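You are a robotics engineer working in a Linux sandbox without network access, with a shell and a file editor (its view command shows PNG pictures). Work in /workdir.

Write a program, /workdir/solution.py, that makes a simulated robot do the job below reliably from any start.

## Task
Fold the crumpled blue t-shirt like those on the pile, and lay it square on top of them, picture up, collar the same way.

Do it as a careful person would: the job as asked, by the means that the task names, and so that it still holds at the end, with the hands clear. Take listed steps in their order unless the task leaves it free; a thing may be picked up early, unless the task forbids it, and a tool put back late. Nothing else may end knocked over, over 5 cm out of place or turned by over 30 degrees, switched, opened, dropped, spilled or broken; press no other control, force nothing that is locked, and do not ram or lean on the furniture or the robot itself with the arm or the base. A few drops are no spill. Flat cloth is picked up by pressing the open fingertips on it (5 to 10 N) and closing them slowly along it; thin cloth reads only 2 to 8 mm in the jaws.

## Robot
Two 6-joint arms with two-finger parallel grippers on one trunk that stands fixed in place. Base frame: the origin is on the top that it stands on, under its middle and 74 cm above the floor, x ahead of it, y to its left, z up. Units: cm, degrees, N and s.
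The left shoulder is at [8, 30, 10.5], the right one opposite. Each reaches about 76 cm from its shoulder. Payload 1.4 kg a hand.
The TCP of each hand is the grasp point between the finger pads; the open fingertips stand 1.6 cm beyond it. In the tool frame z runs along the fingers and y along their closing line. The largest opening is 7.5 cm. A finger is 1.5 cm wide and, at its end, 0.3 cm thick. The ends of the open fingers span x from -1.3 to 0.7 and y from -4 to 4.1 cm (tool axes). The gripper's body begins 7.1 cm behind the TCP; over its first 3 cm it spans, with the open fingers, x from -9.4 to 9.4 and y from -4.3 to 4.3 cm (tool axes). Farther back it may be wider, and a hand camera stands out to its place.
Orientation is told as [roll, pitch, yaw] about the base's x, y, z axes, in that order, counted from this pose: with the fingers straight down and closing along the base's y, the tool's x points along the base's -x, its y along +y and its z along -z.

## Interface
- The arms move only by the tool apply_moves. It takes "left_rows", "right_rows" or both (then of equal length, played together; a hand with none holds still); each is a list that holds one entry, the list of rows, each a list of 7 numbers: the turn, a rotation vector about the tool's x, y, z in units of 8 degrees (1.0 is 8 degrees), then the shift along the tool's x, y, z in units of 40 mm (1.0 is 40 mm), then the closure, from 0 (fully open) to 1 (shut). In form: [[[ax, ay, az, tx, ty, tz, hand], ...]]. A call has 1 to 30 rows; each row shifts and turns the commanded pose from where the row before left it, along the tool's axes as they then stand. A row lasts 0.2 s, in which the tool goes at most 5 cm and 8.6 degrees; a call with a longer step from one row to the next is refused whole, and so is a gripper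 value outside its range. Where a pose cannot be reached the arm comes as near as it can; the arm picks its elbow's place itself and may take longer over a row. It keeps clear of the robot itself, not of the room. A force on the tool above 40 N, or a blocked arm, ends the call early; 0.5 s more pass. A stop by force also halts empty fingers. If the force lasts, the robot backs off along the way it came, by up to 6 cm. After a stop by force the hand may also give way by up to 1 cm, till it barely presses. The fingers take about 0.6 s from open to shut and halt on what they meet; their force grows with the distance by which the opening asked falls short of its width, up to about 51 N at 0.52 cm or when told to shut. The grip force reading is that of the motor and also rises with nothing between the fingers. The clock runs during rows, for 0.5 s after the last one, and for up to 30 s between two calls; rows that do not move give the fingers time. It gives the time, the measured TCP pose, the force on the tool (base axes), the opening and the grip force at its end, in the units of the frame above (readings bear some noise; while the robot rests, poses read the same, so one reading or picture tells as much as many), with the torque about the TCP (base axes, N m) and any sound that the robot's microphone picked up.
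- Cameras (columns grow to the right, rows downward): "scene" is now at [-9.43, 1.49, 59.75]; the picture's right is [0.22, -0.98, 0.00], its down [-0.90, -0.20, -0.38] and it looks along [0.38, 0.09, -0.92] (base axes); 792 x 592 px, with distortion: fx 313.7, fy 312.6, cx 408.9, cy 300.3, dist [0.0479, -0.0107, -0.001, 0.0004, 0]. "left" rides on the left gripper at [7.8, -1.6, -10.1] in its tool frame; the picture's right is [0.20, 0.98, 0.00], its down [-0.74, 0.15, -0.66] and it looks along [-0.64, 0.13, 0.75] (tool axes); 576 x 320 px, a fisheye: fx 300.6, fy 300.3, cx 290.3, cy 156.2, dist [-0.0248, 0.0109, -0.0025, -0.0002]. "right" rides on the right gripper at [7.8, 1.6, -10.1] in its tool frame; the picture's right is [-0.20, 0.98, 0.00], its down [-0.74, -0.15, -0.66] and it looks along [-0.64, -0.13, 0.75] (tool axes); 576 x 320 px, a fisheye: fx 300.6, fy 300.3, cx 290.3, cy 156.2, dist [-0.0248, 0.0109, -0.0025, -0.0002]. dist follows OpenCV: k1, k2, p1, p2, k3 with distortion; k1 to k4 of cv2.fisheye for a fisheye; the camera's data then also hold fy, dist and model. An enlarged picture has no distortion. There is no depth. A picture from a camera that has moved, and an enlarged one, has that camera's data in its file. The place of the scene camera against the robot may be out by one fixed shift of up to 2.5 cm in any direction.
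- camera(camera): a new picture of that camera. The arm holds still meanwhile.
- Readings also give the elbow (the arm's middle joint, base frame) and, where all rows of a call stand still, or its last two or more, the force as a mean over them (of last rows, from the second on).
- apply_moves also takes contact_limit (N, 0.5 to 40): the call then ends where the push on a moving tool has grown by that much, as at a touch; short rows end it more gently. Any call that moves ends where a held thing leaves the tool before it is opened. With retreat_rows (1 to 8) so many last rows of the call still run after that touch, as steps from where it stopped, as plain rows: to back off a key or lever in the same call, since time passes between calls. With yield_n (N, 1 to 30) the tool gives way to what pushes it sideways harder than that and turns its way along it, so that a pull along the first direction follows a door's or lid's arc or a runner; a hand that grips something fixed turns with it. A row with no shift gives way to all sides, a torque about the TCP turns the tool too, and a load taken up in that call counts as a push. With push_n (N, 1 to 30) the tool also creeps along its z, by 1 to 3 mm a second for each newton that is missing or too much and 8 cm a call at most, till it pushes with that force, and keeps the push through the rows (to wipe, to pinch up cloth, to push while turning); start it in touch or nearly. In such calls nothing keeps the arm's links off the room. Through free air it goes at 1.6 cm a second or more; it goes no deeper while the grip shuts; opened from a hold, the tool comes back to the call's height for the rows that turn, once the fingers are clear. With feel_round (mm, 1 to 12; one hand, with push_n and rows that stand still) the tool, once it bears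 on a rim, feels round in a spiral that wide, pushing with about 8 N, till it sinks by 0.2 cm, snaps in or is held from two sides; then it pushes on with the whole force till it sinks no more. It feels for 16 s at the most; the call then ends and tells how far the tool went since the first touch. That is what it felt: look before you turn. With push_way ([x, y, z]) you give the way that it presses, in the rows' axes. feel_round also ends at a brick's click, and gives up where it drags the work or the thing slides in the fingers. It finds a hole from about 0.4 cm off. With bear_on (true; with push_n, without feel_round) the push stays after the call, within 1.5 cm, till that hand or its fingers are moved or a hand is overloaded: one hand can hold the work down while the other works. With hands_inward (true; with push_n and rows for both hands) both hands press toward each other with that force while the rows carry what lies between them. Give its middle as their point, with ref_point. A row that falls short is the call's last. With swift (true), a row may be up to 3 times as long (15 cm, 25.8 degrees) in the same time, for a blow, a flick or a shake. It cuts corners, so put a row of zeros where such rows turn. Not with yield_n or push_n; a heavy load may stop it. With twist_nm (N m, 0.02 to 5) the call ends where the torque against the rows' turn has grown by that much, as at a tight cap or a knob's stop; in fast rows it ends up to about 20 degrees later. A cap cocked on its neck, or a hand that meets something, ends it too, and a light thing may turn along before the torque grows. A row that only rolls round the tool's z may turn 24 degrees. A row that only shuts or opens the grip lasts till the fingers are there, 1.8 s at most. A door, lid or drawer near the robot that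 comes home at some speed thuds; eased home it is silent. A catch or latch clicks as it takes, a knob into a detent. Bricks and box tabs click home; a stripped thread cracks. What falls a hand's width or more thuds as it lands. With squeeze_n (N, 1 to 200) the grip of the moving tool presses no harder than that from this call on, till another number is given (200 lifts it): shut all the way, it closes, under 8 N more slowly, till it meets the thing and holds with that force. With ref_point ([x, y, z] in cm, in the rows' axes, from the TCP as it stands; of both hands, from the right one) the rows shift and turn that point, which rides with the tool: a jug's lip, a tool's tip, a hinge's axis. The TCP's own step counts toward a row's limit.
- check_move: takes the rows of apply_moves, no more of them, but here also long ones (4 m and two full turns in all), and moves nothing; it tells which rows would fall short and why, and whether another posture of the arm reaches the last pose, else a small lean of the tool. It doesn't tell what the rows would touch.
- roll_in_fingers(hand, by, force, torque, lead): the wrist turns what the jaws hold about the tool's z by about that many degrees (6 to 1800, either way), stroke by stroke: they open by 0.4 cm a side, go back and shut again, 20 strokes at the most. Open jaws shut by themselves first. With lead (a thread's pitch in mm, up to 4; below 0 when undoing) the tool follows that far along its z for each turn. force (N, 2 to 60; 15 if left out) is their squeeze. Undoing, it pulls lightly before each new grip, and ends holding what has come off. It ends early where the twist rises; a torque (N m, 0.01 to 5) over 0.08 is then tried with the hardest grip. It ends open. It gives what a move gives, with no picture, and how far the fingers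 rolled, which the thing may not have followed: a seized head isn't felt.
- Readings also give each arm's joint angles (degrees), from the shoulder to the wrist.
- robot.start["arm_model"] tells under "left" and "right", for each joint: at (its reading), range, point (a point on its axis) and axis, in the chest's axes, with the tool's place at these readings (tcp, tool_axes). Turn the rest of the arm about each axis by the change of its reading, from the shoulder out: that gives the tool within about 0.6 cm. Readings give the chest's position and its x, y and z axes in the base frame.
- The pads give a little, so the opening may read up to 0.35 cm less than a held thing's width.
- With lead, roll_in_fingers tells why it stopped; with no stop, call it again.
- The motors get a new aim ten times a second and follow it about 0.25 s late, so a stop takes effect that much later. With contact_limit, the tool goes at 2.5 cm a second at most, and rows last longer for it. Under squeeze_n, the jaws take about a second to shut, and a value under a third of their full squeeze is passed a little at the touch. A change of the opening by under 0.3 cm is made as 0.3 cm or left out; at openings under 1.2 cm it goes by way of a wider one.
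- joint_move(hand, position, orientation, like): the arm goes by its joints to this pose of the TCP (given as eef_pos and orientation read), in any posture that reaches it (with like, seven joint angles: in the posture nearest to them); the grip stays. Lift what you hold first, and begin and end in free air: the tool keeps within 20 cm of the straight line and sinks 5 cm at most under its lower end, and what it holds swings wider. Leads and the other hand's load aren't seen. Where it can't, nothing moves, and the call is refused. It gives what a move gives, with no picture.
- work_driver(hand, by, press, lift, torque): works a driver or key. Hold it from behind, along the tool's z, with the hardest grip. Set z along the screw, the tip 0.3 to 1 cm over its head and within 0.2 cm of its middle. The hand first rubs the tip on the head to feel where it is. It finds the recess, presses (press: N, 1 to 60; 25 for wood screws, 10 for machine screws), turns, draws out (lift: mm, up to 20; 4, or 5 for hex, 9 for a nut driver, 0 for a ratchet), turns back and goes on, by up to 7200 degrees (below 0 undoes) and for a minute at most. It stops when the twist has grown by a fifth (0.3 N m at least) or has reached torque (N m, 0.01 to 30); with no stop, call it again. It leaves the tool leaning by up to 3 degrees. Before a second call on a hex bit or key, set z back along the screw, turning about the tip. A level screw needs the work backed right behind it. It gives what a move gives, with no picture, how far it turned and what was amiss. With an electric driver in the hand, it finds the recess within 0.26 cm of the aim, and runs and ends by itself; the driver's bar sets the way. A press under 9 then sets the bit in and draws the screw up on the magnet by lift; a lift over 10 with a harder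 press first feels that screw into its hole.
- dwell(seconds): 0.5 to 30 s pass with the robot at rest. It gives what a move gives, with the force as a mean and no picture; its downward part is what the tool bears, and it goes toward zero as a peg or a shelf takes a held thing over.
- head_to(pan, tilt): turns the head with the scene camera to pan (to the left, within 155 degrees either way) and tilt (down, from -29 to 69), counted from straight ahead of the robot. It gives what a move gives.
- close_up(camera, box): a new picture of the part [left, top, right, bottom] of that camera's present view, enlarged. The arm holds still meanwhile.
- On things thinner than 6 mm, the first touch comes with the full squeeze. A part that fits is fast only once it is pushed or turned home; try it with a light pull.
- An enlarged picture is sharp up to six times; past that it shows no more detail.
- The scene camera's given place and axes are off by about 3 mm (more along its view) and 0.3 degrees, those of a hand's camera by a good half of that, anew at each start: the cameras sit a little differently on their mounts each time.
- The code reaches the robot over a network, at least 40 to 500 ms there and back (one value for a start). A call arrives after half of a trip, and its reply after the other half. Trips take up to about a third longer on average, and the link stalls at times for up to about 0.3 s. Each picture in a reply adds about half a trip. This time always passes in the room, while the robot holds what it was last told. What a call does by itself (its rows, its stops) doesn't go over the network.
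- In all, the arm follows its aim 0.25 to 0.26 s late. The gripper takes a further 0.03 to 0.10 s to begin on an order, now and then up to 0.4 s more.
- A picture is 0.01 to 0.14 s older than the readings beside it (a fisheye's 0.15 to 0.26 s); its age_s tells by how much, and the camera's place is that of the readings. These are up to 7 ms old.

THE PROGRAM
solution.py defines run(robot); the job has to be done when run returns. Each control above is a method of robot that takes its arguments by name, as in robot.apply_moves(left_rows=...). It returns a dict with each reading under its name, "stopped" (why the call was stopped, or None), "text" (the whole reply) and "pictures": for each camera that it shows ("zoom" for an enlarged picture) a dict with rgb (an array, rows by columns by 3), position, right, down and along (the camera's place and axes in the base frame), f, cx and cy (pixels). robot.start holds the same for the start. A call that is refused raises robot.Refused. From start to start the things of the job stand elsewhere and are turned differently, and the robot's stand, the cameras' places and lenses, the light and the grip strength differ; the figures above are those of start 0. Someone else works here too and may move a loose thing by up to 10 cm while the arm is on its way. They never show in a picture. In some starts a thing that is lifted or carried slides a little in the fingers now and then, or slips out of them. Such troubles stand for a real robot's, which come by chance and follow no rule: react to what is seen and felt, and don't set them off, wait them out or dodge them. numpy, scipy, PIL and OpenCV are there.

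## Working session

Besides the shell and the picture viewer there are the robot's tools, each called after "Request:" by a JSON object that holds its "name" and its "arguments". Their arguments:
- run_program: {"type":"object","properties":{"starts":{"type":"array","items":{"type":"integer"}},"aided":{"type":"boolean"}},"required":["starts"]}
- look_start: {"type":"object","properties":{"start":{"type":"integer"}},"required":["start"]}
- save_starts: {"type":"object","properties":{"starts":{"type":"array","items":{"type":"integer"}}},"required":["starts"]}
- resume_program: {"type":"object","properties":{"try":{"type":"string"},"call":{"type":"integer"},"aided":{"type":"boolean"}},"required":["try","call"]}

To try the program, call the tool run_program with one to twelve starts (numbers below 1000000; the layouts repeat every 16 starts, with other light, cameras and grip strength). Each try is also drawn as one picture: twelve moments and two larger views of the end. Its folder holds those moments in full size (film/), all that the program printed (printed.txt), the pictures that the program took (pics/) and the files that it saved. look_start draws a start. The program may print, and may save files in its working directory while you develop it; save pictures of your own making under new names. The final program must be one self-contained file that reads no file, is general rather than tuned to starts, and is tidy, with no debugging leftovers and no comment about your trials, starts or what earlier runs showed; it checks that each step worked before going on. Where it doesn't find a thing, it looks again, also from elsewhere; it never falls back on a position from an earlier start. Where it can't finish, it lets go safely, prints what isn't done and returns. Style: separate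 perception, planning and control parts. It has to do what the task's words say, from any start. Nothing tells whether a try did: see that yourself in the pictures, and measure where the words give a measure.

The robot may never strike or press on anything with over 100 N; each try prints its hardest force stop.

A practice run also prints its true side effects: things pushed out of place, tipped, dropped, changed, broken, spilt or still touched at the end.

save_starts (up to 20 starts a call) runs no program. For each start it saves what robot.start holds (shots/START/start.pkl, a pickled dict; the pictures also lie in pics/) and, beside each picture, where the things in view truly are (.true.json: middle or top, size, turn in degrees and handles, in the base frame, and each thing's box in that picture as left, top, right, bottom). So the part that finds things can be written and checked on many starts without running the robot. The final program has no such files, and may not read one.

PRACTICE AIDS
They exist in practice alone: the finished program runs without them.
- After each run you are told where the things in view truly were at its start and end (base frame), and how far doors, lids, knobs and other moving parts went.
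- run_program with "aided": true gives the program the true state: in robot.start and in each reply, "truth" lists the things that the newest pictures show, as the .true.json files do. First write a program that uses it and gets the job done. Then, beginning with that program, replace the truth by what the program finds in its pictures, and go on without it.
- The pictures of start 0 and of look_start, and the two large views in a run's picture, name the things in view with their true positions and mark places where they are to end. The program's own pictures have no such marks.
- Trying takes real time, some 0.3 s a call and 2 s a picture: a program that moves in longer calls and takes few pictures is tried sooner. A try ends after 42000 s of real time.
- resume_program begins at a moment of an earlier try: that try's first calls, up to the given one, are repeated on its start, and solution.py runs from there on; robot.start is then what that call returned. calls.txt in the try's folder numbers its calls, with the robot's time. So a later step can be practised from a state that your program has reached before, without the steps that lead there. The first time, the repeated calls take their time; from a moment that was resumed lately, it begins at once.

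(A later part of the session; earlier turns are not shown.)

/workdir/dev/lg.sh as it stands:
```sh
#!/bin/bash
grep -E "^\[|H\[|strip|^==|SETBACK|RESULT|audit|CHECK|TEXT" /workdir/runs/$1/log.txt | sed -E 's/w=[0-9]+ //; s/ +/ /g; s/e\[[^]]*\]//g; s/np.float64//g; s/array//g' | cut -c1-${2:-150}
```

View /workdir/pics/a.png

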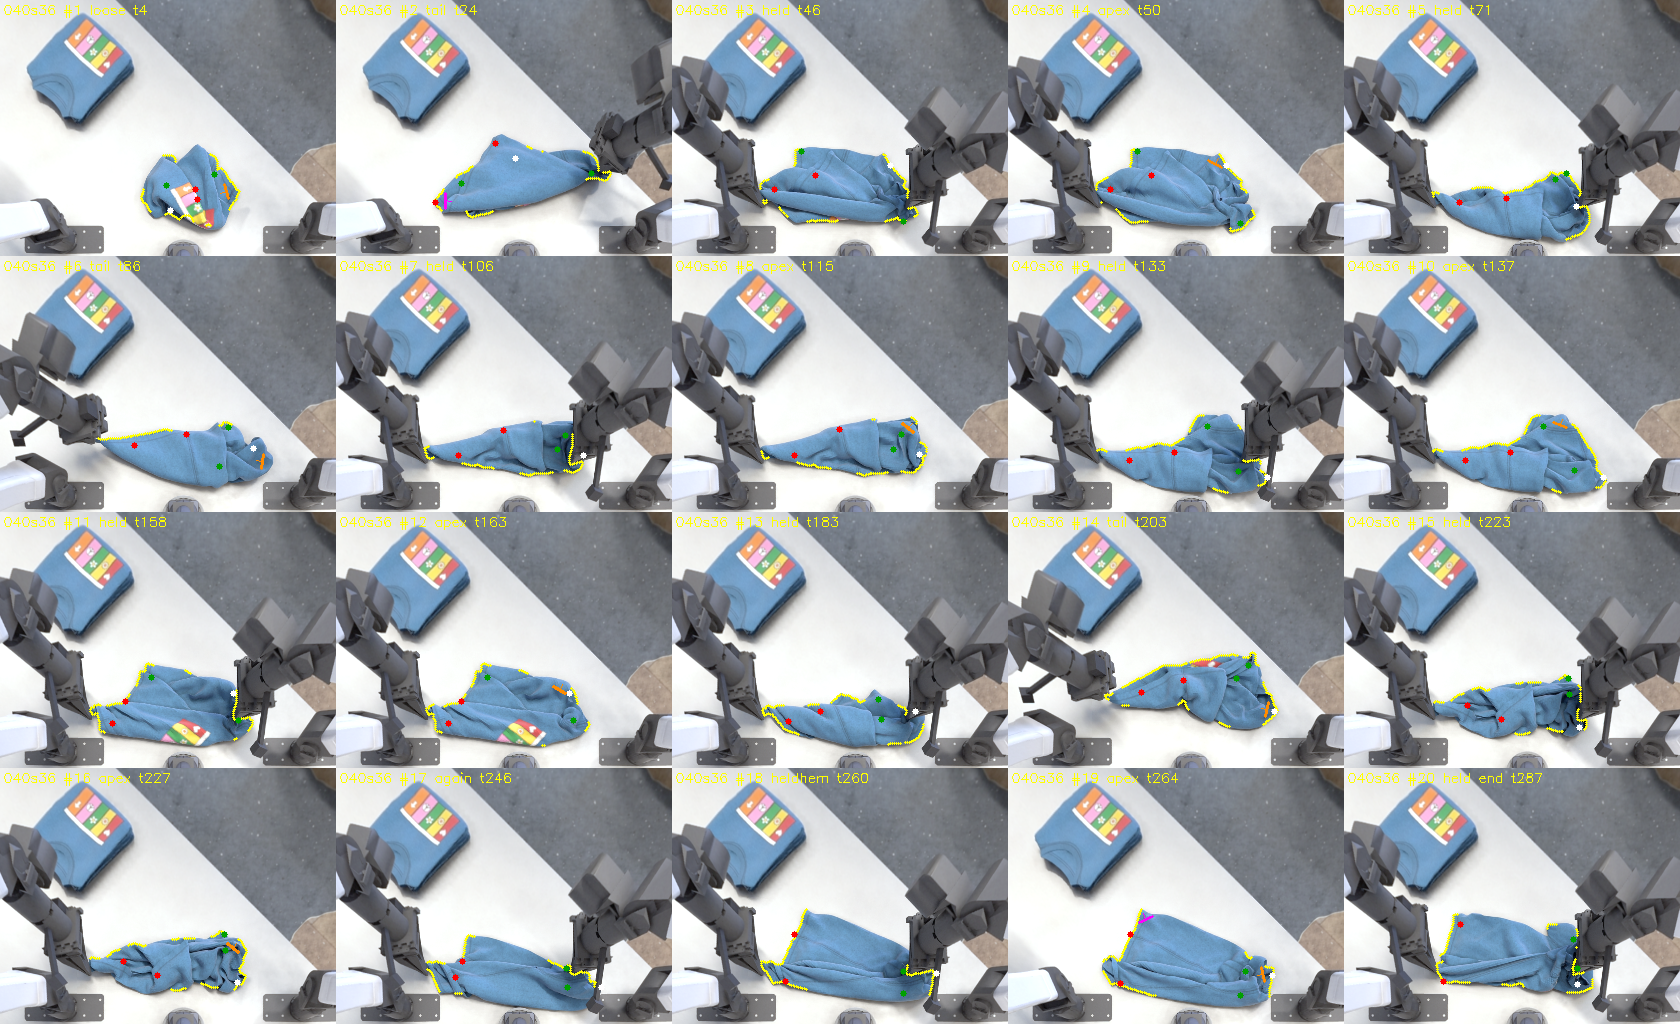

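View /workdir/pics/b.png

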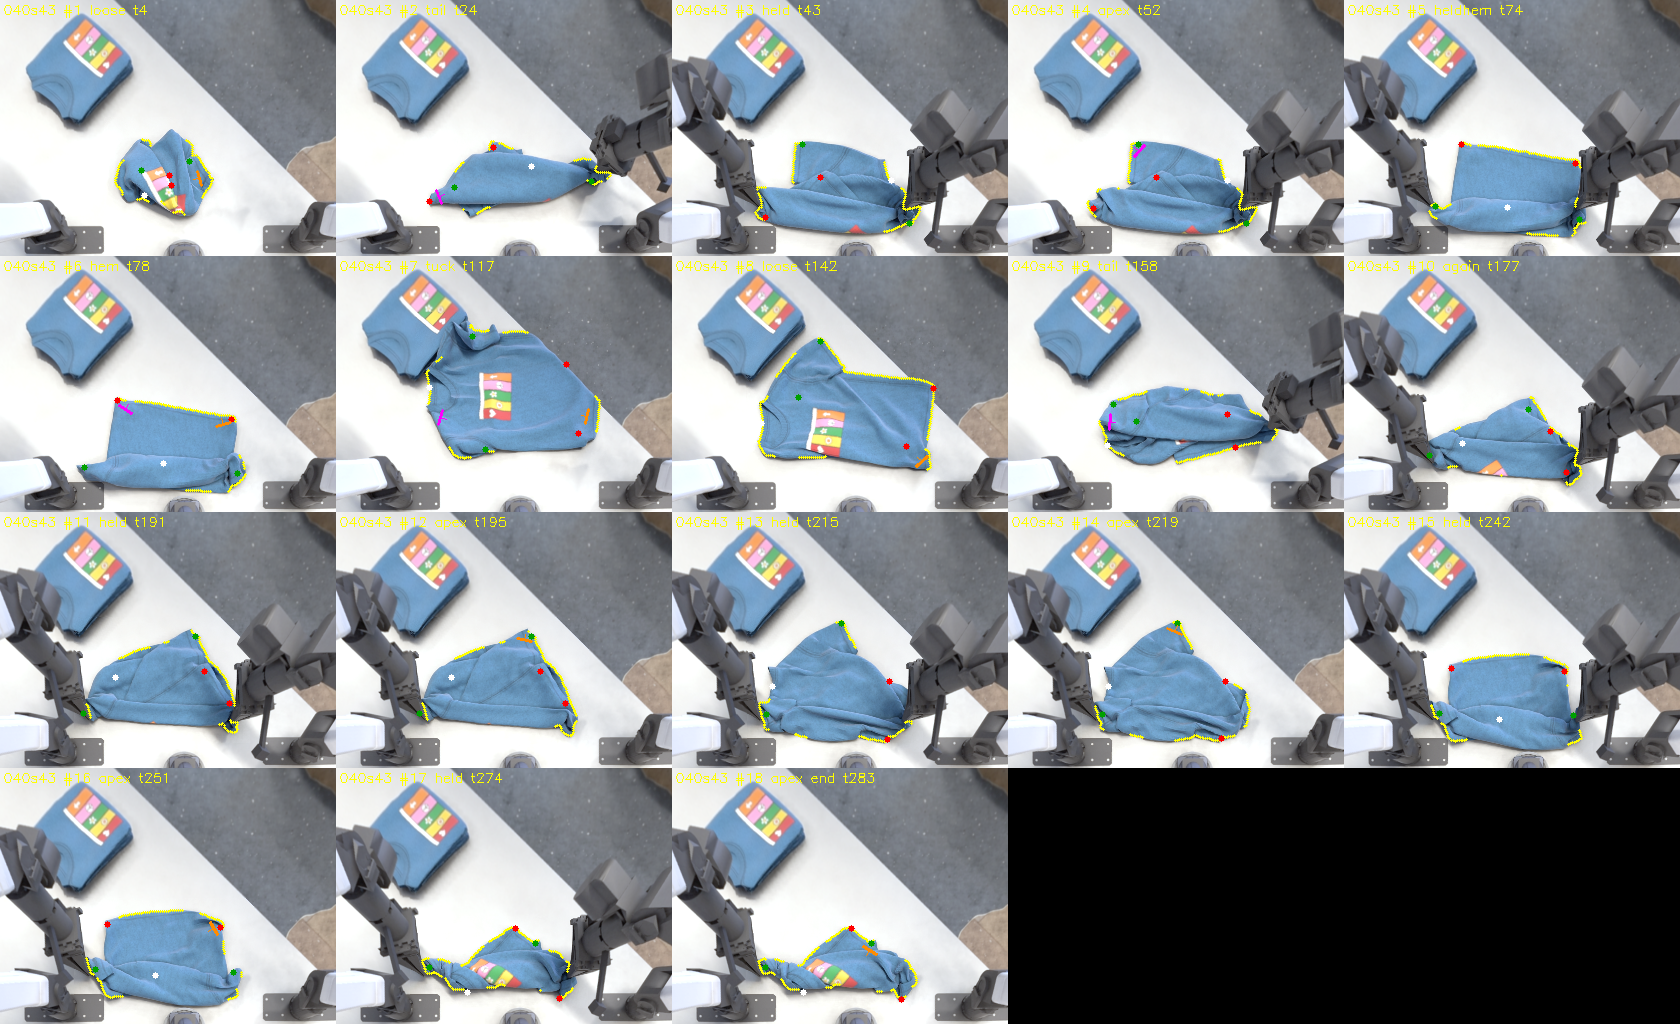

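```bash
cd /workdir; for s in 35 42 33 37; do echo "#### $s"; grep -nE "clamp|packet|SETBACK|stack" runs/040_start$s/log.txt | sed -E 's/w=[0-9]+ //; s/ +/ /g; s/np.float64//g; s/array//g' | cut -c1-260; done
```

```text
#### 35
115: packet [-8.6 -4.8] [11. 17.4] 2.468412048434635 85.77642970873661
116:== 10 packet {'left': (([30.8, -1.6]), ([-94.2, 15. , -22. ])), 'right': (([19.8, -0.8]), ([ 85.8, 10. , -28. ]))} t 178.2
117:[clamp>move] t=183.3 | l [33.5 -1.8 3.5] e[-0. -0. 0.2] a[-94 17 -20] F-0.2 w6.4 | r [16.8 -0.6 4. ] e[-0.1 -0. 0.3] a[ 85 8 -27] F0.9 w6.51 
119:[clamp>clamp] t=186.3 STOP stopped in row 12 (right hand): the force on the tool passed its limit at 40 N (the readings are from after the stop); the commanded pose is now the measured one | l [32.3 -2. 1.3] e[ 1.5 -0.4 1.9] a[-94 17 -20] F2.5 w1.22 | r [1
122:[unclamp>move] t=189.2 | l [37.1 -2.6 2.7] e[-0.3 -0.3 -0. ] a[-94 19 -17] F-1.5 w3.0 | r [14.7 0.2 2.8] e[ 0.2 -0.1 -0. ] a[ 80 3 -24] F-0.4 w3.55 
125:SETBACK stopped in row 12 (right hand): the force on the tool passed its limit at 40 N (the readings are from after the stop); the commanded pose is now the measured one
138: packet [-8.7 -4.9] [10.9 17.4] 1.9403387165008308 79.20883386513675
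139:== 11 packet {'left': (([31.8, -3.7]), ([-100.8, 15. , -22. ])), 'right': (([21.8, -1.8]), ([ 79.2, 10. , -28. ]))} t 197.0
140:[clamp>move] t=202.0 | l [34.9 -4.1 3.8] e[0.3 0.1 0.6] a[-99 19 -17] F-0.8 w6.4 | r [18.7 -1.1 4. ] e[-0.2 0.1 0.4] a[ 79 10 -28] F1.7 w6.55 
143:[clamp>clamp] t=204.5 STOP stopped in row 10 (right hand): the force on the tool passed its limit at 40 N (the readings are from after the stop); the commanded pose is now the measured one | l [34.1 -4.2 1.1] e[ 2.3 -0.6 1.8] a[-99 19 -17] F0.8 w3.15 | r [
146:[unclamp>move] t=207.5 | l [39.1 -5.2 2.9] e[-0. -0.2 0.4] a[-98 21 -12] F0.9 w3.0 | r [16. -0.5 2.6] e[ 0.1 -0.4 -0.5] a[ 80 12 -24] F-0.7 w3.4 
149:SETBACK stopped in row 10 (right hand): the force on the tool passed its limit at 40 N (the readings are from after the stop); the commanded pose is now the measured one
162: packet [-9. -5.] [11.3 17.5] 1.5473806639344208 73.52503165316966
163:== 12 packet {'left': (([32.6, -5.8]), ([-106.5, 15. , -22. ])), 'right': (([23.6, -3.2]), ([ 73.5, 10. , -28. ]))} t 215.1
165:[clamp>move] t=221.1 | l [35.4 -6.5 3.7] e[0.1 0.1 0.5] a[-103 22 -14] F-0.1 w6.4 | r [20.8 -2.2 4.1] e[0.1 0.1 0.5] a[ 74 10 -28] F1.2 w6.51 
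168:[clamp>clamp] t=225.2 | l [32.9 -6.3 1.2] e[ 0.4 -0.5 1.9] a[-103 22 -14] F7.1 w0.7 | r [24.1 -2. 1.3] e[0.5 1.2 1.8] a[ 74 10 -28] F8.4 w0.89 
172:[stack>move] t=229.3 | l [ 30.5 -13.5 18.8] e[-0.4 0.2 -0.2] a[-104 31 8] F2.1 w0.67 | r [ 20.8 -10.8 18.3] e[ 0. -0.1 -0.6] a[ 74 11 -46] F-2.1 w0.81 
175:[stack>move] t=234.5 | l [55.4 23.7 19.8] e[-0.4 -0.6 0.1] a[-45 26 14] F-1.8 w0.67 | r [48.4 16.3 19.7] e[-0.3 -0.1 0. ] a[138 11 -56] F-1.1 w0.78 
178:[stack>move] t=238.1 | l [49.2 31.2 6.2] e[ 0.4 -0.3 0.6] a[-41 19 -20] F1.4 w0.63 | r [42.1 22.9 6.7] e[ 0.5 -0.3 1. ] a[138 10 -45] F-0.3 w0.78 
181:[unclamp>move] t=241.4 | l [52.2 35.1 7.6] e[ 0. -0.3 0.6] a[-39 25 -15] F-1.2 w3.03 | r [39. 19.9 7.1] e[ 0.3 -0.1 -0.9] a[138 10 -45] F-0.2 w3.4 
#### 42
31:SETBACK stopped in row 11 (left hand): the held thing left the tool; the commanded pose is now the measured one
126: packet [-10.1 -6.4] [10. 16.3] 1.6156354526381378 88.90015619534968
127:== 9 packet {'left': (([33.1, 1.4]), ([-91.1, 15. , -22. ])), 'right': (([22.1, 1.6]), ([ 88.9, 10. , -28. ]))} t 217.8
128:[clamp>move] t=223.4 | l [36.2 1.4 4. ] e[0.2 0. 0.7] a[-90 17 -21] F1.5 w6.44 | r [19. 1.8 3.9] e[-0.2 0.1 0.3] a[ 89 10 -28] F1.3 w6.4 
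130:[clamp>clamp] t=226.5 STOP stopped in row 12 (right hand): the force on the tool passed its limit at 40 N (the readings are from after the stop); the commanded pose is now the measured one | l [34.2 1.2 1.2] e[ 1. -0.2 1.8] a[-90 17 -21] F1.3 w1.09 | r [20
133:[unclamp>move] t=229.7 | l [39.3 0.9 2.7] e[ 0. -0.2 0.1] a[-90 19 -19] F0.0 w2.96 | r [16.6 2.1 2.8] e[-0.1 -0.4 -0.9] a[ 89 12 -27] F-0.8 w3.35 
136:SETBACK stopped in row 12 (right hand): the force on the tool passed its limit at 40 N (the readings are from after the stop); the commanded pose is now the measured one
149: packet [-9.8 -6.6] [ 9.7 16.5] 0.9730303071185666 85.24132949449894
150:== 10 packet {'left': (([32.9, -0.7]), ([-94.8, 15. , -22. ])), 'right': (([22.8, 0.1]), ([ 85.2, 10. , -28. ]))} t 238.5
151:[clamp>move] t=244.6 | l [35.7 -0.6 4. ] e[0. 0.3 0.7] a[-94 17 -19] F0.0 w6.44 | r [19.7 0.5 4. ] e[-0.1 0.2 0.4] a[ 85 10 -28] F1.3 w6.36 
154:[clamp>clamp] t=247.3 STOP stopped in row 10 (right hand): the force on the tool passed its limit at 40 N (the readings are from after the stop); the commanded pose is now the measured one | l [34.5 -0.9 0.9] e[ 1.5 -0.2 1.6] a[-94 17 -19] F2.1 w3.12 | r [
157:[unclamp>move] t=250.7 | l [39.3 -1.5 2.7] e[-0.2 -0.3 0.3] a[-94 19 -16] F-0.7 w2.96 | r [16.7 0.6 2.8] e[ 0.4 -0.3 -0.7] a[ 87 11 -24] F-0.7 w3.39 
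160:SETBACK stopped in row 10 (right hand): the force on the tool passed its limit at 40 N (the readings are from after the stop); the commanded pose is now the measured one
173: packet [-9.6 -6.5] [ 9.8 16.6] 1.2082348610966207 84.80579753801105
174:== 11 packet {'left': (([32.3, -2.4]), ([-95.2, 15. , -22. ])), 'right': (([23. , -1.6]), ([ 84.8, 10. , -28. ]))} t 258.8
175:[clamp>move] t=265.0 | l [35.2 -2.4 3.7] e[0. 0.3 0.5] a[-94 18 -19] F-0.5 w6.4 | r [20. -1.1 4.1] e[-0.1 0.2 0.5] a[ 85 10 -28] F1.2 w6.47 
178:[clamp>clamp] t=268.3 STOP stopped in row 13 (right hand): the force on the tool passed its limit at 40 N (the readings are from after the stop); the commanded pose is now the measured one | l [32.9 -2.6 1.3] e[ 0.6 -0.2 2. ] a[-94 18 -19] F1.4 w0.74 | r [
182:[unclamp>move] t=271.9 | l [37.8 -3.2 2.8] e[-0.2 -0.2 -0. ] a[-93 21 -18] F-0.6 w2.96 | r [18.9 -0.5 3.2] e[-0.1 -0.5 -0.8] a[ 84 13 -32] F-0.7 w3.39 
185:SETBACK stopped in row 13 (right hand): the force on the tool passed its limit at 40 N (the readings are from after the stop); the commanded pose is now the measured one
#### 33
117: packet [-8.4 -6. ] [10.6 17. ] 1.4512738789940602 91.53904157997745
118:== 10 packet {'left': (([30.4, -0.8]), ([-88.5, 15. , -22. ])), 'right': (([19.4, -1.1]), ([ 91.5, 10. , -28. ]))} t 184.3
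119:[clamp>move] t=189.2 | l [33.5 -0.6 3.9] e[0.3 0.1 0.6] a[-88 16 -21] F1.1 w6.54 | r [16.5 -1. 4.4] e[0. 0.1 0.7] a[ 89 8 -21] F1.6 w6.51 
121:[clamp>clamp] t=193.8 | l [31.1 -1.1 1. ] e[ 0.7 -0.4 1.6] a[-88 16 -21] F7.6 w0.74 | r [19.8 -0.5 0.9] e[0.4 0.6 1.5] a[ 89 8 -21] F8.0 w0.62 
123:[stack>move] t=197.7 | l [31. -8.5 21.9] e[-0.3 0.3 0.1] a[-87 30 3] F-3.1 w0.74 | r [18.9 -9.1 21.3] e[-0.1 -0. -0.6] a[ 92 10 -45] F-2.3 w0.62 
125:[stack>move] t=202.3 | l [56. 24. 22.4] e[-0.7 -0.4 -0.2] a[-46 29 20] F-1.3 w0.71 | r [48.1 15.3 22.7] e[-0.2 -0.3 0.1] a[136 10 -55] F-2.1 w0.62 
127:[stack>move] t=206.0 | l [48.2 33.5 6.3] e[-0. -0.2 0.4] a[-41 21 -20] F-0.1 w0.71 | r [39.9 24.5 6.6] e[ 0.7 -0.3 1. ] a[136 10 -45] F0.3 w0.62 
129:[unclamp>move] t=209.3 | l [51.5 37.4 7.7] e[-0.1 -0.2 0.3] a[-38 25 -14] F-1.0 w2.98 | r [36.6 21.5 6.9] e[ 0.4 -0.2 -0.9] a[136 10 -45] F-0.1 w3.41 
#### 37
115: packet [-10.7 -5.8] [ 9.3 17.3] 0.5670929436467294 87.83375839617125
116:== 10 packet {'left': (([31.1, -0.5]), ([-92.2, 15. , -22. ])), 'right': (([20.1, -0.1]), ([ 87.8, 10. , -28. ]))} t 176.6
117:[clamp>move] t=181.3 | l [34. -0.6 3.4] e[ 0.1 -0. 0.2] a[-92 15 -21] F-1.1 w6.38 | r [16.9 0.2 4.3] e[-0.3 0.2 0.7] a[ 87 9 -27] F0.6 w6.38 
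119:[clamp>clamp] t=190.1 | l [31.6 -0.9 1. ] e[ 0.4 -0.4 1.7] a[-92 15 -21] F7.7 w0.68 | r [20.6 0.7 1.3] e[0.4 0.8 1.9] a[ 87 9 -27] F7.5 w1.22 
121:[stack>move] t=193.8 | l [30.8 -8.6 21.8] e[-0.7 -0. -0.1] a[-90 29 5] F-1.8 w0.65 | r [19.1 -7.8 21.1] e[-0.2 0.3 -0.8] a[ 88 10 -45] F-1.7 w1.22 
123:[stack>move] t=198.2 | l [55.9 23.2 22.6] e[-0.6 -1. 0. ] a[-46 29 20] F-2.6 w0.65 | r [47.9 15.5 22.8] e[-0.1 0. 0.3] a[135 10 -55] F-2.4 w1.18 
125:[stack>move] t=201.9 | l [47.3 33.2 6.2] e[-0.6 -1. 0.5] a[-41 20 -20] F0.4 w0.65 | r [39.6 24.8 7.3] e[0.7 0.4 1.9] a[136 10 -45] F-0.3 w1.18 
127:[unclamp>move] t=205.0 | l [51.3 37.8 7.4] e[ 0.1 -0.2 0.2] a[-40 25 -14] F-0.8 w3.04 | r [36.4 21.6 7.3] e[ 0.4 0.3 -0.4] a[136 10 -45] F0.4 w3.34 
```

```bash
cd /workdir; cat dev/tr.py; cat dev/st.py; python3 dev/tr.py '040_start*' | cut -c1-220
```

```text
import sys,re,glob,pickle,numpy as np
np.set_printoptions(precision=1,suppress=True,linewidth=200)
def arr(s): return np.array(s.replace(',',' ').replace('[',' ').replace(']',' ').split(),float)
for r in sorted(glob.glob('/workdir/runs/'+sys.argv[1]),key=lambda r:[int(x) for x in re.findall(r'\d+',r)]):
    T=open(r+'/log.txt').read()
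    if 'review' not in T: continue
    T=T[:T.index(' review')]; k=T.rindex('packet {'); head=T[k:T.index('\n',k)]
    L=T[k:].split('\n'); pile=pickle.load(open(r+'/look01.pkl','rb'))['pile']
    print(r[-7:],'pile',pile['centre'],round(pile['up'],1))
    for a,b in zip(L,L[1:]):
        if not a.startswith('[') or 'H[' not in b: continue
        l,rr=[arr(x) for x in re.findall(r'\| [lr] (\[[^]]*\])',a)]; el,er=[arr(x) for x in re.findall(r' e(\[[^]]*\])',a)]; w=re.findall(r' w([\d.]+) ',a)
        H=arr(re.search(r'H(\[\[.*?\]\])',b).group(1)).reshape(2,3); S=arr(re.search(r'S(\[\[.*?\]\])',b).group(1)).reshape(2,3); N=arr(re.search(r'N(\[.*?\])',b).group(1))
        name=a[1:a.index(']')]
        if name.startswith('park'): mid=pile['centre']; u=pile['axes'][:,0]
        else: mid=(l+rr)[:2]/2; u=(l-rr)[:2]; u/=np.linalg.norm(u)
        v=np.array([-u[1],u[0]]); f=lambda p:np.array([(p[:2]-mid)@u,(p[:2]-mid)@v,p[2]])
        pm=((l+rr)[:2]/2-pile['centre'])@pile['axes']
        print(f"   {name:14s} span {np.linalg.norm((l-rr)[:2]):4.1f} hd {np.degrees(np.arctan2(u[1],u[0])):5.1f} z {l[2]:4.1f},{rr[2]:4.1f} w {w[0]:4s},{w[1]:4s} H {f(H[0])} {f(H[1])} S {f(S.mean(0))} N {f(N)}", f"mid {pm}" if np.abs(pm).max()<14 else '')
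import sys
args=sys.argv[1:]; sys.argv=sys.argv[:1]
src=open('/workdir/dev/see.py').read().split("if __name__")[0]; exec(src)
ims=[];names=[]
for pat in args:
  for r in sorted(glob.glob('/workdir/runs/'+pat),key=lambda r:[int(x) for x in re.findall(r'\d+',r)]):
    for k,ms in marks(r).items():
      if not any(l in('done','review') for l,_ in ms): continue
      d=pickle.load(open(f'{r}/look{k:02d}.pkl','rb')); room=objs(d); pile=room.pile; pic,lo,hi=d['pics'][-1]
      v=TopView(pic,room.table,lo,hi,10,pile.height+FRESH_HEIGHT); S=Stacked(v,pile); t=d['truth']
      print(r[-12:],k,S.print.whole,'over',round(S.overhang,1),*((f'turn {S.turn:.1f} off',S.offset,'size',S.print.size) if S.print.whole else ()), *(() if not t else ('| true c',(np.array(t['centre'][:2])-pile.centre)@pile.axes,'corners',((np.array(t['corners'])[:,:2]-pile.centre)@pile.axes).round(1).tolist(),'top',t['top_z'])))
      im=img(v,300)
      box=pile.centre+(np.array([[1,1],[1,-1],[-1,-1],[-1,1]])*[9.45,11.45])@pile.axes.T
      cv2.polylines(im,[np.array([px(v,p) for p in box])],True,(0,255,255),1)
      if t:
        for c in t['corners']: cv2.circle(im,px(v,c),3,(0,0,255),-1)
      ims.append(im[40:400,40:400]); names.append(r.split('/')[-1].replace('_start','s')+f'#{k}')
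sheet(ims,min(len(ims),5),1.0,names)
start32 pile [43.1 21.6] 135.9
   clamp>move     span 16.2 hd  -0.7 z  3.9, 4.0 w 6.48,6.37 H [-4.5  2.7  0.2] [4.2 3.9 0.7] S [ 0.3 -0.9  0.8] N [-1.4  7.4  0.2] 
   clamp>clamp    span 10.9 hd  -6.9 z  0.9, 1.1 w 0.58,0.68 H [-3.8  2.5  0.4] [2.9 3.7 0.5] S [ 0.1 -1.1  0.8] N [-1.9  7.5  0.2] 
   stack>move     span 11.4 hd   1.5 z 19.1,19.7 w 0.58,0.65 H [-4.6  2.1 15.9] [-5.6  7.3  0.4] S [ 0.1 -0.3 10.3] N [-1.3  6.9 15.1] 
   stack>move     span 11.3 hd  45.7 z 20.9,20.8 w 0.58,0.65 H [-4.3  2.8 17.8] [-14.1   1.2   1.6] S [ 0.4  0.8 12.2] N [-0.8  7.2 17.1] mid [ 0.1 -7.8]
   stack>move     span 11.9 hd  48.4 z  6.0, 6.4 w 0.54,0.65 H [-4.3  0.5  4.3] [-14.8  -9.6   0.2] S [ 0.6 -6.7  4.3] N [-0.7  6.7  4.3] mid [1. 3.]
   unclamp>move   span 20.4 hd  46.0 z  7.5, 7.4 w 3.02,3.56 H [-4.6  0.3  4.3] [-14.7 -10.6   0.2] S [ 0.6 -7.   4.3] N [-1.3  6.4  4.3] mid [1.3 3.4]
   park>move      span 64.7 hd  45.9 z 20.6,20.3 w 4.07,3.85 H [-3.3  3.6  4.3] [-13.4  -7.2   0.2] S [ 1.9 -3.6  4.3] N [0.1 9.8 4.3] 
start33 pile [46.6 25. ] 136.0
   clamp>move     span 17.0 hd   1.3 z  3.9, 4.4 w 6.54,6.51 H [-4.5  4.8  0.2] [8.8 2.2 1. ] S [ 0.7 -1.8  0.8] N [-1.2  5.5  0.2] 
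   clamp>clamp    span 11.3 hd  -3.0 z  1.0, 0.9 w 0.74,0.62 H [-3.4  4.6  0.2] [5.6 2.3 1.8] S [ 0.6 -1.8  0.9] N [-1.4  5.6  0.5] 
   stack>move     span 12.1 hd   2.8 z 21.9,21.3 w 0.74,0.62 H [-5.9  5.2 18.3] [ 5.4  2.3 22.1] S [ 0.4 -0.4 18.3] N [-0.8  5.7 19.8] 
   stack>move     span 11.8 hd  47.8 z 22.4,22.7 w 0.71,0.62 H [-5.7  5.3 19.1] [ 5.3  2.3 22.9] S [ 0.6 -0.2 19. ] N [-0.5  5.8 20.8] mid [-0.1 -7.6]
   stack>move     span 12.2 hd  47.3 z  6.3, 6.6 w 0.71,0.62 H [-4.4  4.6  4.3] [6.3 1.9 7.4] S [ 0.5 -3.3  5.1] N [-1.   5.3  4.6] mid [1.1 4.6]
   unclamp>move   span 21.8 hd  46.9 z  7.7, 6.9 w 2.98,3.41 H [-4.7  4.1  4.3] [7.7 1.8 6.1] S [ 0.1 -3.6  5.1] N [-1.6  5.   4.4] mid [1.4 5. ]
   park>move      span 64.8 hd  46.0 z 20.5,20.6 w 3.97,4.0  H [-3.4  9.   4.3] [9.1 6.9 6.1] S [1.6 1.3 5.1] N [-0.2  9.9  4.4] 
start34 pile [43.  21.3] 137.0
   clamp>move     span 16.2 hd  -8.5 z  3.6, 4.1 w 6.44,6.37 H [-5.2  3.4  1.8] [4.3 5.6 1.1] S [-1.3 -0.7  1. ] N [-2.8  7.3  0.2] 
   clamp>clamp    span  9.9 hd -14.0 z  1.2, 1.0 w 0.65,1.08 H [-3.6  3.3  1.6] [3.6 5.8 1.3] S [-0.6 -0.8  0.8] N [-2.7  7.6  0.2] 
   stack>move     span 11.2 hd  -8.2 z 19.7,19.2 w 0.61,1.04 H [-4.1  3.5 19.8] [-7.1  3.4  2.1] S [ 2.1 -0.8 13.5] N [-1.7  7.3 17.8] 
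   stack>move     span 10.5 hd  45.0 z 20.8,20.9 w 0.54,1.04 H [-5.1  3.4 20.1] [-10.5  -2.8   3.6] S [ 1.3 -0.5 14.4] N [-2.5  7.4 18.4] mid [-0.3 -7.9]
   stack>move     span 10.8 hd  48.0 z  6.2, 7.2 w 0.54,1.04 H [-5.1  2.7  6.5] [-11.6 -14.1   1.2] S [ 0.4 -4.3  4.2] N [-3.5  6.8  4.5] mid [1.3 2.5]
   unclamp>move   span 21.0 hd  47.1 z  7.3, 7.6 w 3.06,3.42 H [-9.   2.5  6.6] [-12.  -14.7   0.8] S [-1.1 -4.1  4.3] N [-7.5  6.8  4.3] mid [2.  2.8]
   park>move      span 64.7 hd  47.0 z 20.4,20.6 w 4.1 ,3.92 H [-6.4  5.4  6.5] [-10.  -11.9   0.8] S [ 0.9 -1.3  4.2] N [-5.5  9.5  4.3] 
start35 pile [46.5 25.1] 135.1
   clamp>move     span 15.2 hd -16.4 z  3.7, 4.1 w 6.4 ,6.51 H [-6.6  5.9  0.2] [4.9 5.9 1.2] S [-1.3  2.6  0.9] N [-2.8  7.4  0.8] 
   clamp>clamp    span  9.8 hd -26.0 z  1.2, 1.3 w 0.7 ,0.89 H [-6.1  5.5  0.2] [4.2 6.1 1.1] S [-1.   2.4  0.9] N [-3.   7.   0.2] 
   stack>move     span 10.1 hd -15.6 z 18.8,18.3 w 0.67,0.81 H [-5.6  6.5 15.3] [ 5.7  5.8 16.7] S [-0.9  2.6 15.8] N [-2.5  6.6 15.4] 
   stack>move     span 10.2 hd  46.6 z 19.8,19.7 w 0.67,0.78 H [-5.   6.6 16.2] [ 5.9  5.4 18.1] S [-0.4  2.8 17. ] N [-2.1  6.7 16.5] mid [ 0.2 -7.4]
   stack>move     span 10.9 hd  49.5 z  6.2, 6.7 w 0.63,0.78 H [-5.4  5.   4.3] [5.2 5.3 4.7] S [-1.1  1.7  4.8] N [-2.1  6.7  4.3] mid [0.8 2. ]
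   unclamp>move   span 20.1 hd  49.0 z  7.6, 7.1 w 3.03,3.4  H [-5.7  4.6  4.3] [5.6 5.  4.9] S [-1.4  1.3  4.7] N [-2.   6.7  4.3] mid [1.1 2.3]
   park>move      span 64.7 hd  45.1 z 20.6,20.6 w 3.96,4.0  H [-4.9  6.5  4.3] [6.3 7.7 4.8] S [-0.4  3.6  4.7] N [-1.4  8.9  4.3] 
start37 pile [46.3 24.8] 136.6
   clamp>move     span 17.1 hd  -2.7 z  3.4, 4.3 w 6.38,6.38 H [-6.6  3.3  0.3] [6.2 4.6 0.7] S [-2.4 -0.4  1.1] N [-0.4  5.6  0.2] 
   clamp>clamp    span 11.1 hd  -8.3 z  1.0, 1.3 w 0.68,1.22 H [-4.6  3.9  1.1] [5.1 5.2 0.8] S [-2.6 -0.5  0.5] N [-1.3  5.8  0.2] 
   stack>move     span 11.7 hd  -3.9 z 21.8,21.1 w 0.65,1.22 H [-4.9  4.  20.6] [ 5.4  4.7 19.9] S [-3.  -0.5 19.8] N [-0.8  5.5 18.7] 
   stack>move     span 11.1 hd  43.9 z 22.6,22.8 w 0.65,1.18 H [-5.6  4.2 21.6] [ 5.5  4.2 20.9] S [-3.2 -0.5 20.5] N [-0.9  5.5 20.2] mid [-0.2 -7.8]
   stack>move     span 11.4 hd  47.5 z  6.2, 7.3 w 0.65,1.18 H [-5.6  3.2  6. ] [4.8 4.2 5.3] S [-3.4 -1.4  5.1] N [-1.3  4.8  4.3] mid [1. 5.]
   unclamp>move   span 22.0 hd  47.4 z  7.4, 7.3 w 3.04,3.34 H [-10.    2.9   6. ] [3.3 4.5 4.8] S [-6.5 -1.2  5.8] N [-6.3  4.8  4.3] mid [1.8 5.1]
   park>move      span 64.7 hd  46.6 z 20.3,20.6 w 3.95,3.95 H [-7.7  8.1  6.1] [5.2 9.6 4.8] S [-4.4  3.9  5.7] N [-4.8 10.   4.3] 
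start39 pile [46.6 24.9] 135.1
   clamp>move     span 16.9 hd  -2.0 z  3.9, 4.1 w 6.38,6.55 H [-3.1  4.4  0.3] [6.1 3.8 1.4] S [ 1.7 -1.7  0.9] N [-2.8  4.4  1.5] 
   clamp>clamp    span 11.5 hd  -5.0 z  0.8, 0.7 w 0.6 ,0.77 H [-2.8  5.3  0.7] [5.1 4.3 1. ] S [ 1.2 -1.7  0.8] N [-2.9  4.5  2.2] 
   stack>move     span 11.9 hd  -2.4 z 20.7,20.4 w 0.58,0.77 H [-4.5  5.9 18.7] [ 5.3  4.1 18.7] S [ 1.  -0.8 18.6] N [-2.9  4.9 20.5] 
   stack>move     span 11.7 hd  42.9 z 21.8,21.8 w 0.58,0.74 H [-4.2  5.5 19.4] [ 4.9  2.7 19.4] S [ 0.7 -1.5 19.1] N [-2.6  4.7 20.9] mid [ 0.1 -7.1]
   stack>move     span 12.8 hd  47.2 z  6.2, 6.3 w 0.58,0.74 H [-3.4  5.3  5. ] [4.6 2.2 5.7] S [ 0.8 -3.1  5.5] N [-2.7  4.1  5.8] mid [1.1 4.9]
   unclamp>move   span 21.9 hd  46.1 z  7.7, 7.0 w 2.95,3.43 H [-3.6  5.   5. ] [4.8 2.4 5.3] S [ 0.5 -3.4  5.5] N [-3.2  3.9  5.7] mid [1.4 5.2]
   park>move      span 64.5 hd  45.1 z 20.8,20.5 w 3.96,4.03 H [-2.3 10.1  5. ] [6.1 7.6 5.3] S [2.  1.8 5.5] N [-1.8  9.   5.7] 
start40 pile [53.6 32. ] 135.0
   clamp>move     span 16.9 hd  -2.4 z  3.7, 4.0 w 6.42,6.48 H [-3.9  4.   0.7] [7.7 3.7 1.2] S [1.1 0.3 1. ] N [-1.1  6.1  0.2] 
   clamp>clamp    span 11.4 hd  -9.6 z  0.9, 1.0 w 0.74,0.93 H [-3.5  3.1  0.6] [5.9 3.8 1.4] S [1.  0.3 1. ] N [-1.8  6.   0.5] 
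   stack>move     span 12.0 hd  -2.9 z 21.2,20.7 w 0.7 ,0.91 H [-3.8  3.2 19. ] [ 6.   3.5 20.9] S [ 1.2  0.1 19.2] N [-1.5  5.4 18. ] 
   stack>move     span 11.5 hd  43.9 z 22.0,22.2 w 0.7 ,0.9  H [-3.8  4.1 20.4] [ 6.   3.8 21.8] S [ 1.5  0.6 20.5] N [-1.4  5.8 19.2] mid [-0.3 -7.8]
   stack>move     span 12.1 hd  46.0 z  6.6, 7.5 w 0.69,0.9  H [-4.5  4.   6.7] [5.6 3.8 5.5] S [1.1 0.4 5.4] N [-2.3  5.5  5.5] mid [1.3 4.4]
   unclamp>move   span 21.4 hd  45.2 z  6.5, 6.6 w 2.94,3.36 H [-4.4  3.   4.7] [6.9 3.1 5.3] S [ 1.1 -0.6  5.1] N [-1.4  5.1  4.3] mid [1.5 5.7]
   park>move      span 64.7 hd  45.0 z 20.0,20.1 w 3.84,3.9  H [-2.9  8.7  4.7] [8.2 8.8 5.2] S [2.5 5.1 5.1] N [-0.2 10.9  4.3] 
start41 pile [53.5 32.1] 138.6
   clamp>move     span 17.0 hd   5.7 z  3.9, 4.1 w 6.47,6.53 H [-7.7  3.3  0.8] [4.6 1.1 0.1] S [-0.3 -1.1  1.4] N [0.9 4.7 0.6] 
   clamp>clamp    span 10.8 hd   0.5 z  0.9, 1.1 w 0.59,0.88 H [-5.5  3.7  1.4] [4.  1.2 0.1] S [ 0.2 -1.   0.8] N [0.6 4.9 0.8] 
   stack>move     span 11.4 hd   5.6 z 21.6,21.3 w 0.55,0.86 H [-5.8  4.1 21.3] [ 5.6  1.5 17.8] S [-0.3 -0.8 19.9] N [ 0.6  4.5 18.8] 
   stack>move     span 11.5 hd  48.5 z 22.1,22.3 w 0.51,0.85 H [-6.7  4.5 20.6] [ 5.9  0.8 17.9] S [-0.8 -0.7 19.9] N [ 0.3  4.3 19.1] mid [-0.3 -7.7]
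   stack>move     span 12.2 hd  48.0 z  6.9, 8.1 w 0.49,0.85 H [-7.6  3.5  7.8] [3.9 0.7 4.2] S [-1.3 -1.3  5.8] N [-0.3  3.7  6.1] mid [2.1 3.8]
   unclamp>move   span 21.9 hd  47.8 z  7.8, 7.5 w 2.98,3.41 H [-7.8  1.9  5.2] [ 4.4 -1.7  4.3] S [-1.1 -3.4  5.6] N [-1.1  2.4  4.4] mid [1.7 6.3]
   park>move      span 64.8 hd  48.6 z 20.5,20.6 w 3.98,4.0  H [-6.   8.4  5.3] [6.1 4.5 4.3] S [0.6 2.9 5.6] N [0.9 8.7 4.4] 
start44 pile [54. 32.] 135.0
   clamp>move     span 16.6 hd  -9.3 z  3.5, 4.3 w 6.43,6.43 H [-6.5  1.5  1. ] [5.7 1.7 0.9] S [-0.4  0.5  1. ] N [-1.5  4.6  0.2] 
   clamp>clamp    span 10.9 hd -14.9 z  1.2, 0.9 w 0.91,0.66 H [-6.5  0.9  0.2] [5.4 2.2 0.6] S [-0.2  0.4  0.7] N [-1.4  4.8  0.2] 
   stack>move     span 11.7 hd  -8.8 z 21.6,21.3 w 0.89,0.64 H [-6.8  1.4 19.6] [ 5.5  1.5 20.9] S [-0.   0.7 18.9] N [-1.4  4.5 19. ] 
   stack>move     span 12.2 hd  46.3 z 22.1,22.5 w 0.87,0.62 H [-5.6  1.6 22.7] [ 6.   3.1 21.8] S [ 0.3  2.  20.7] N [-1.9  4.3 19.6] mid [ 0.  -7.4]
   stack>move     span 12.5 hd  47.3 z  6.8, 7.3 w 0.86,0.62 H [-5.6  1.2  5.8] [5.3 3.3 5.1] S [0.1 0.4 4.8] N [-2.   5.3  5.6] mid [1.2 5.3]
   unclamp>move   span 21.4 hd  46.3 z  7.6, 6.9 w 3.01,3.39 H [-5.9  0.   5. ] [6.4 2.4 4.6] S [ 0.2 -0.7  4.8] N [-1.1  4.7  4.3] mid [1.3 6.5]
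   park>move      span 65.1 hd  45.0 z 19.8,20.2 w 4.11,3.94 H [-4.7  6.4  5. ] [7.6 9.  4.6] S [1.5 5.7 4.8] N [ 0.1 11.1  4.3] 
```

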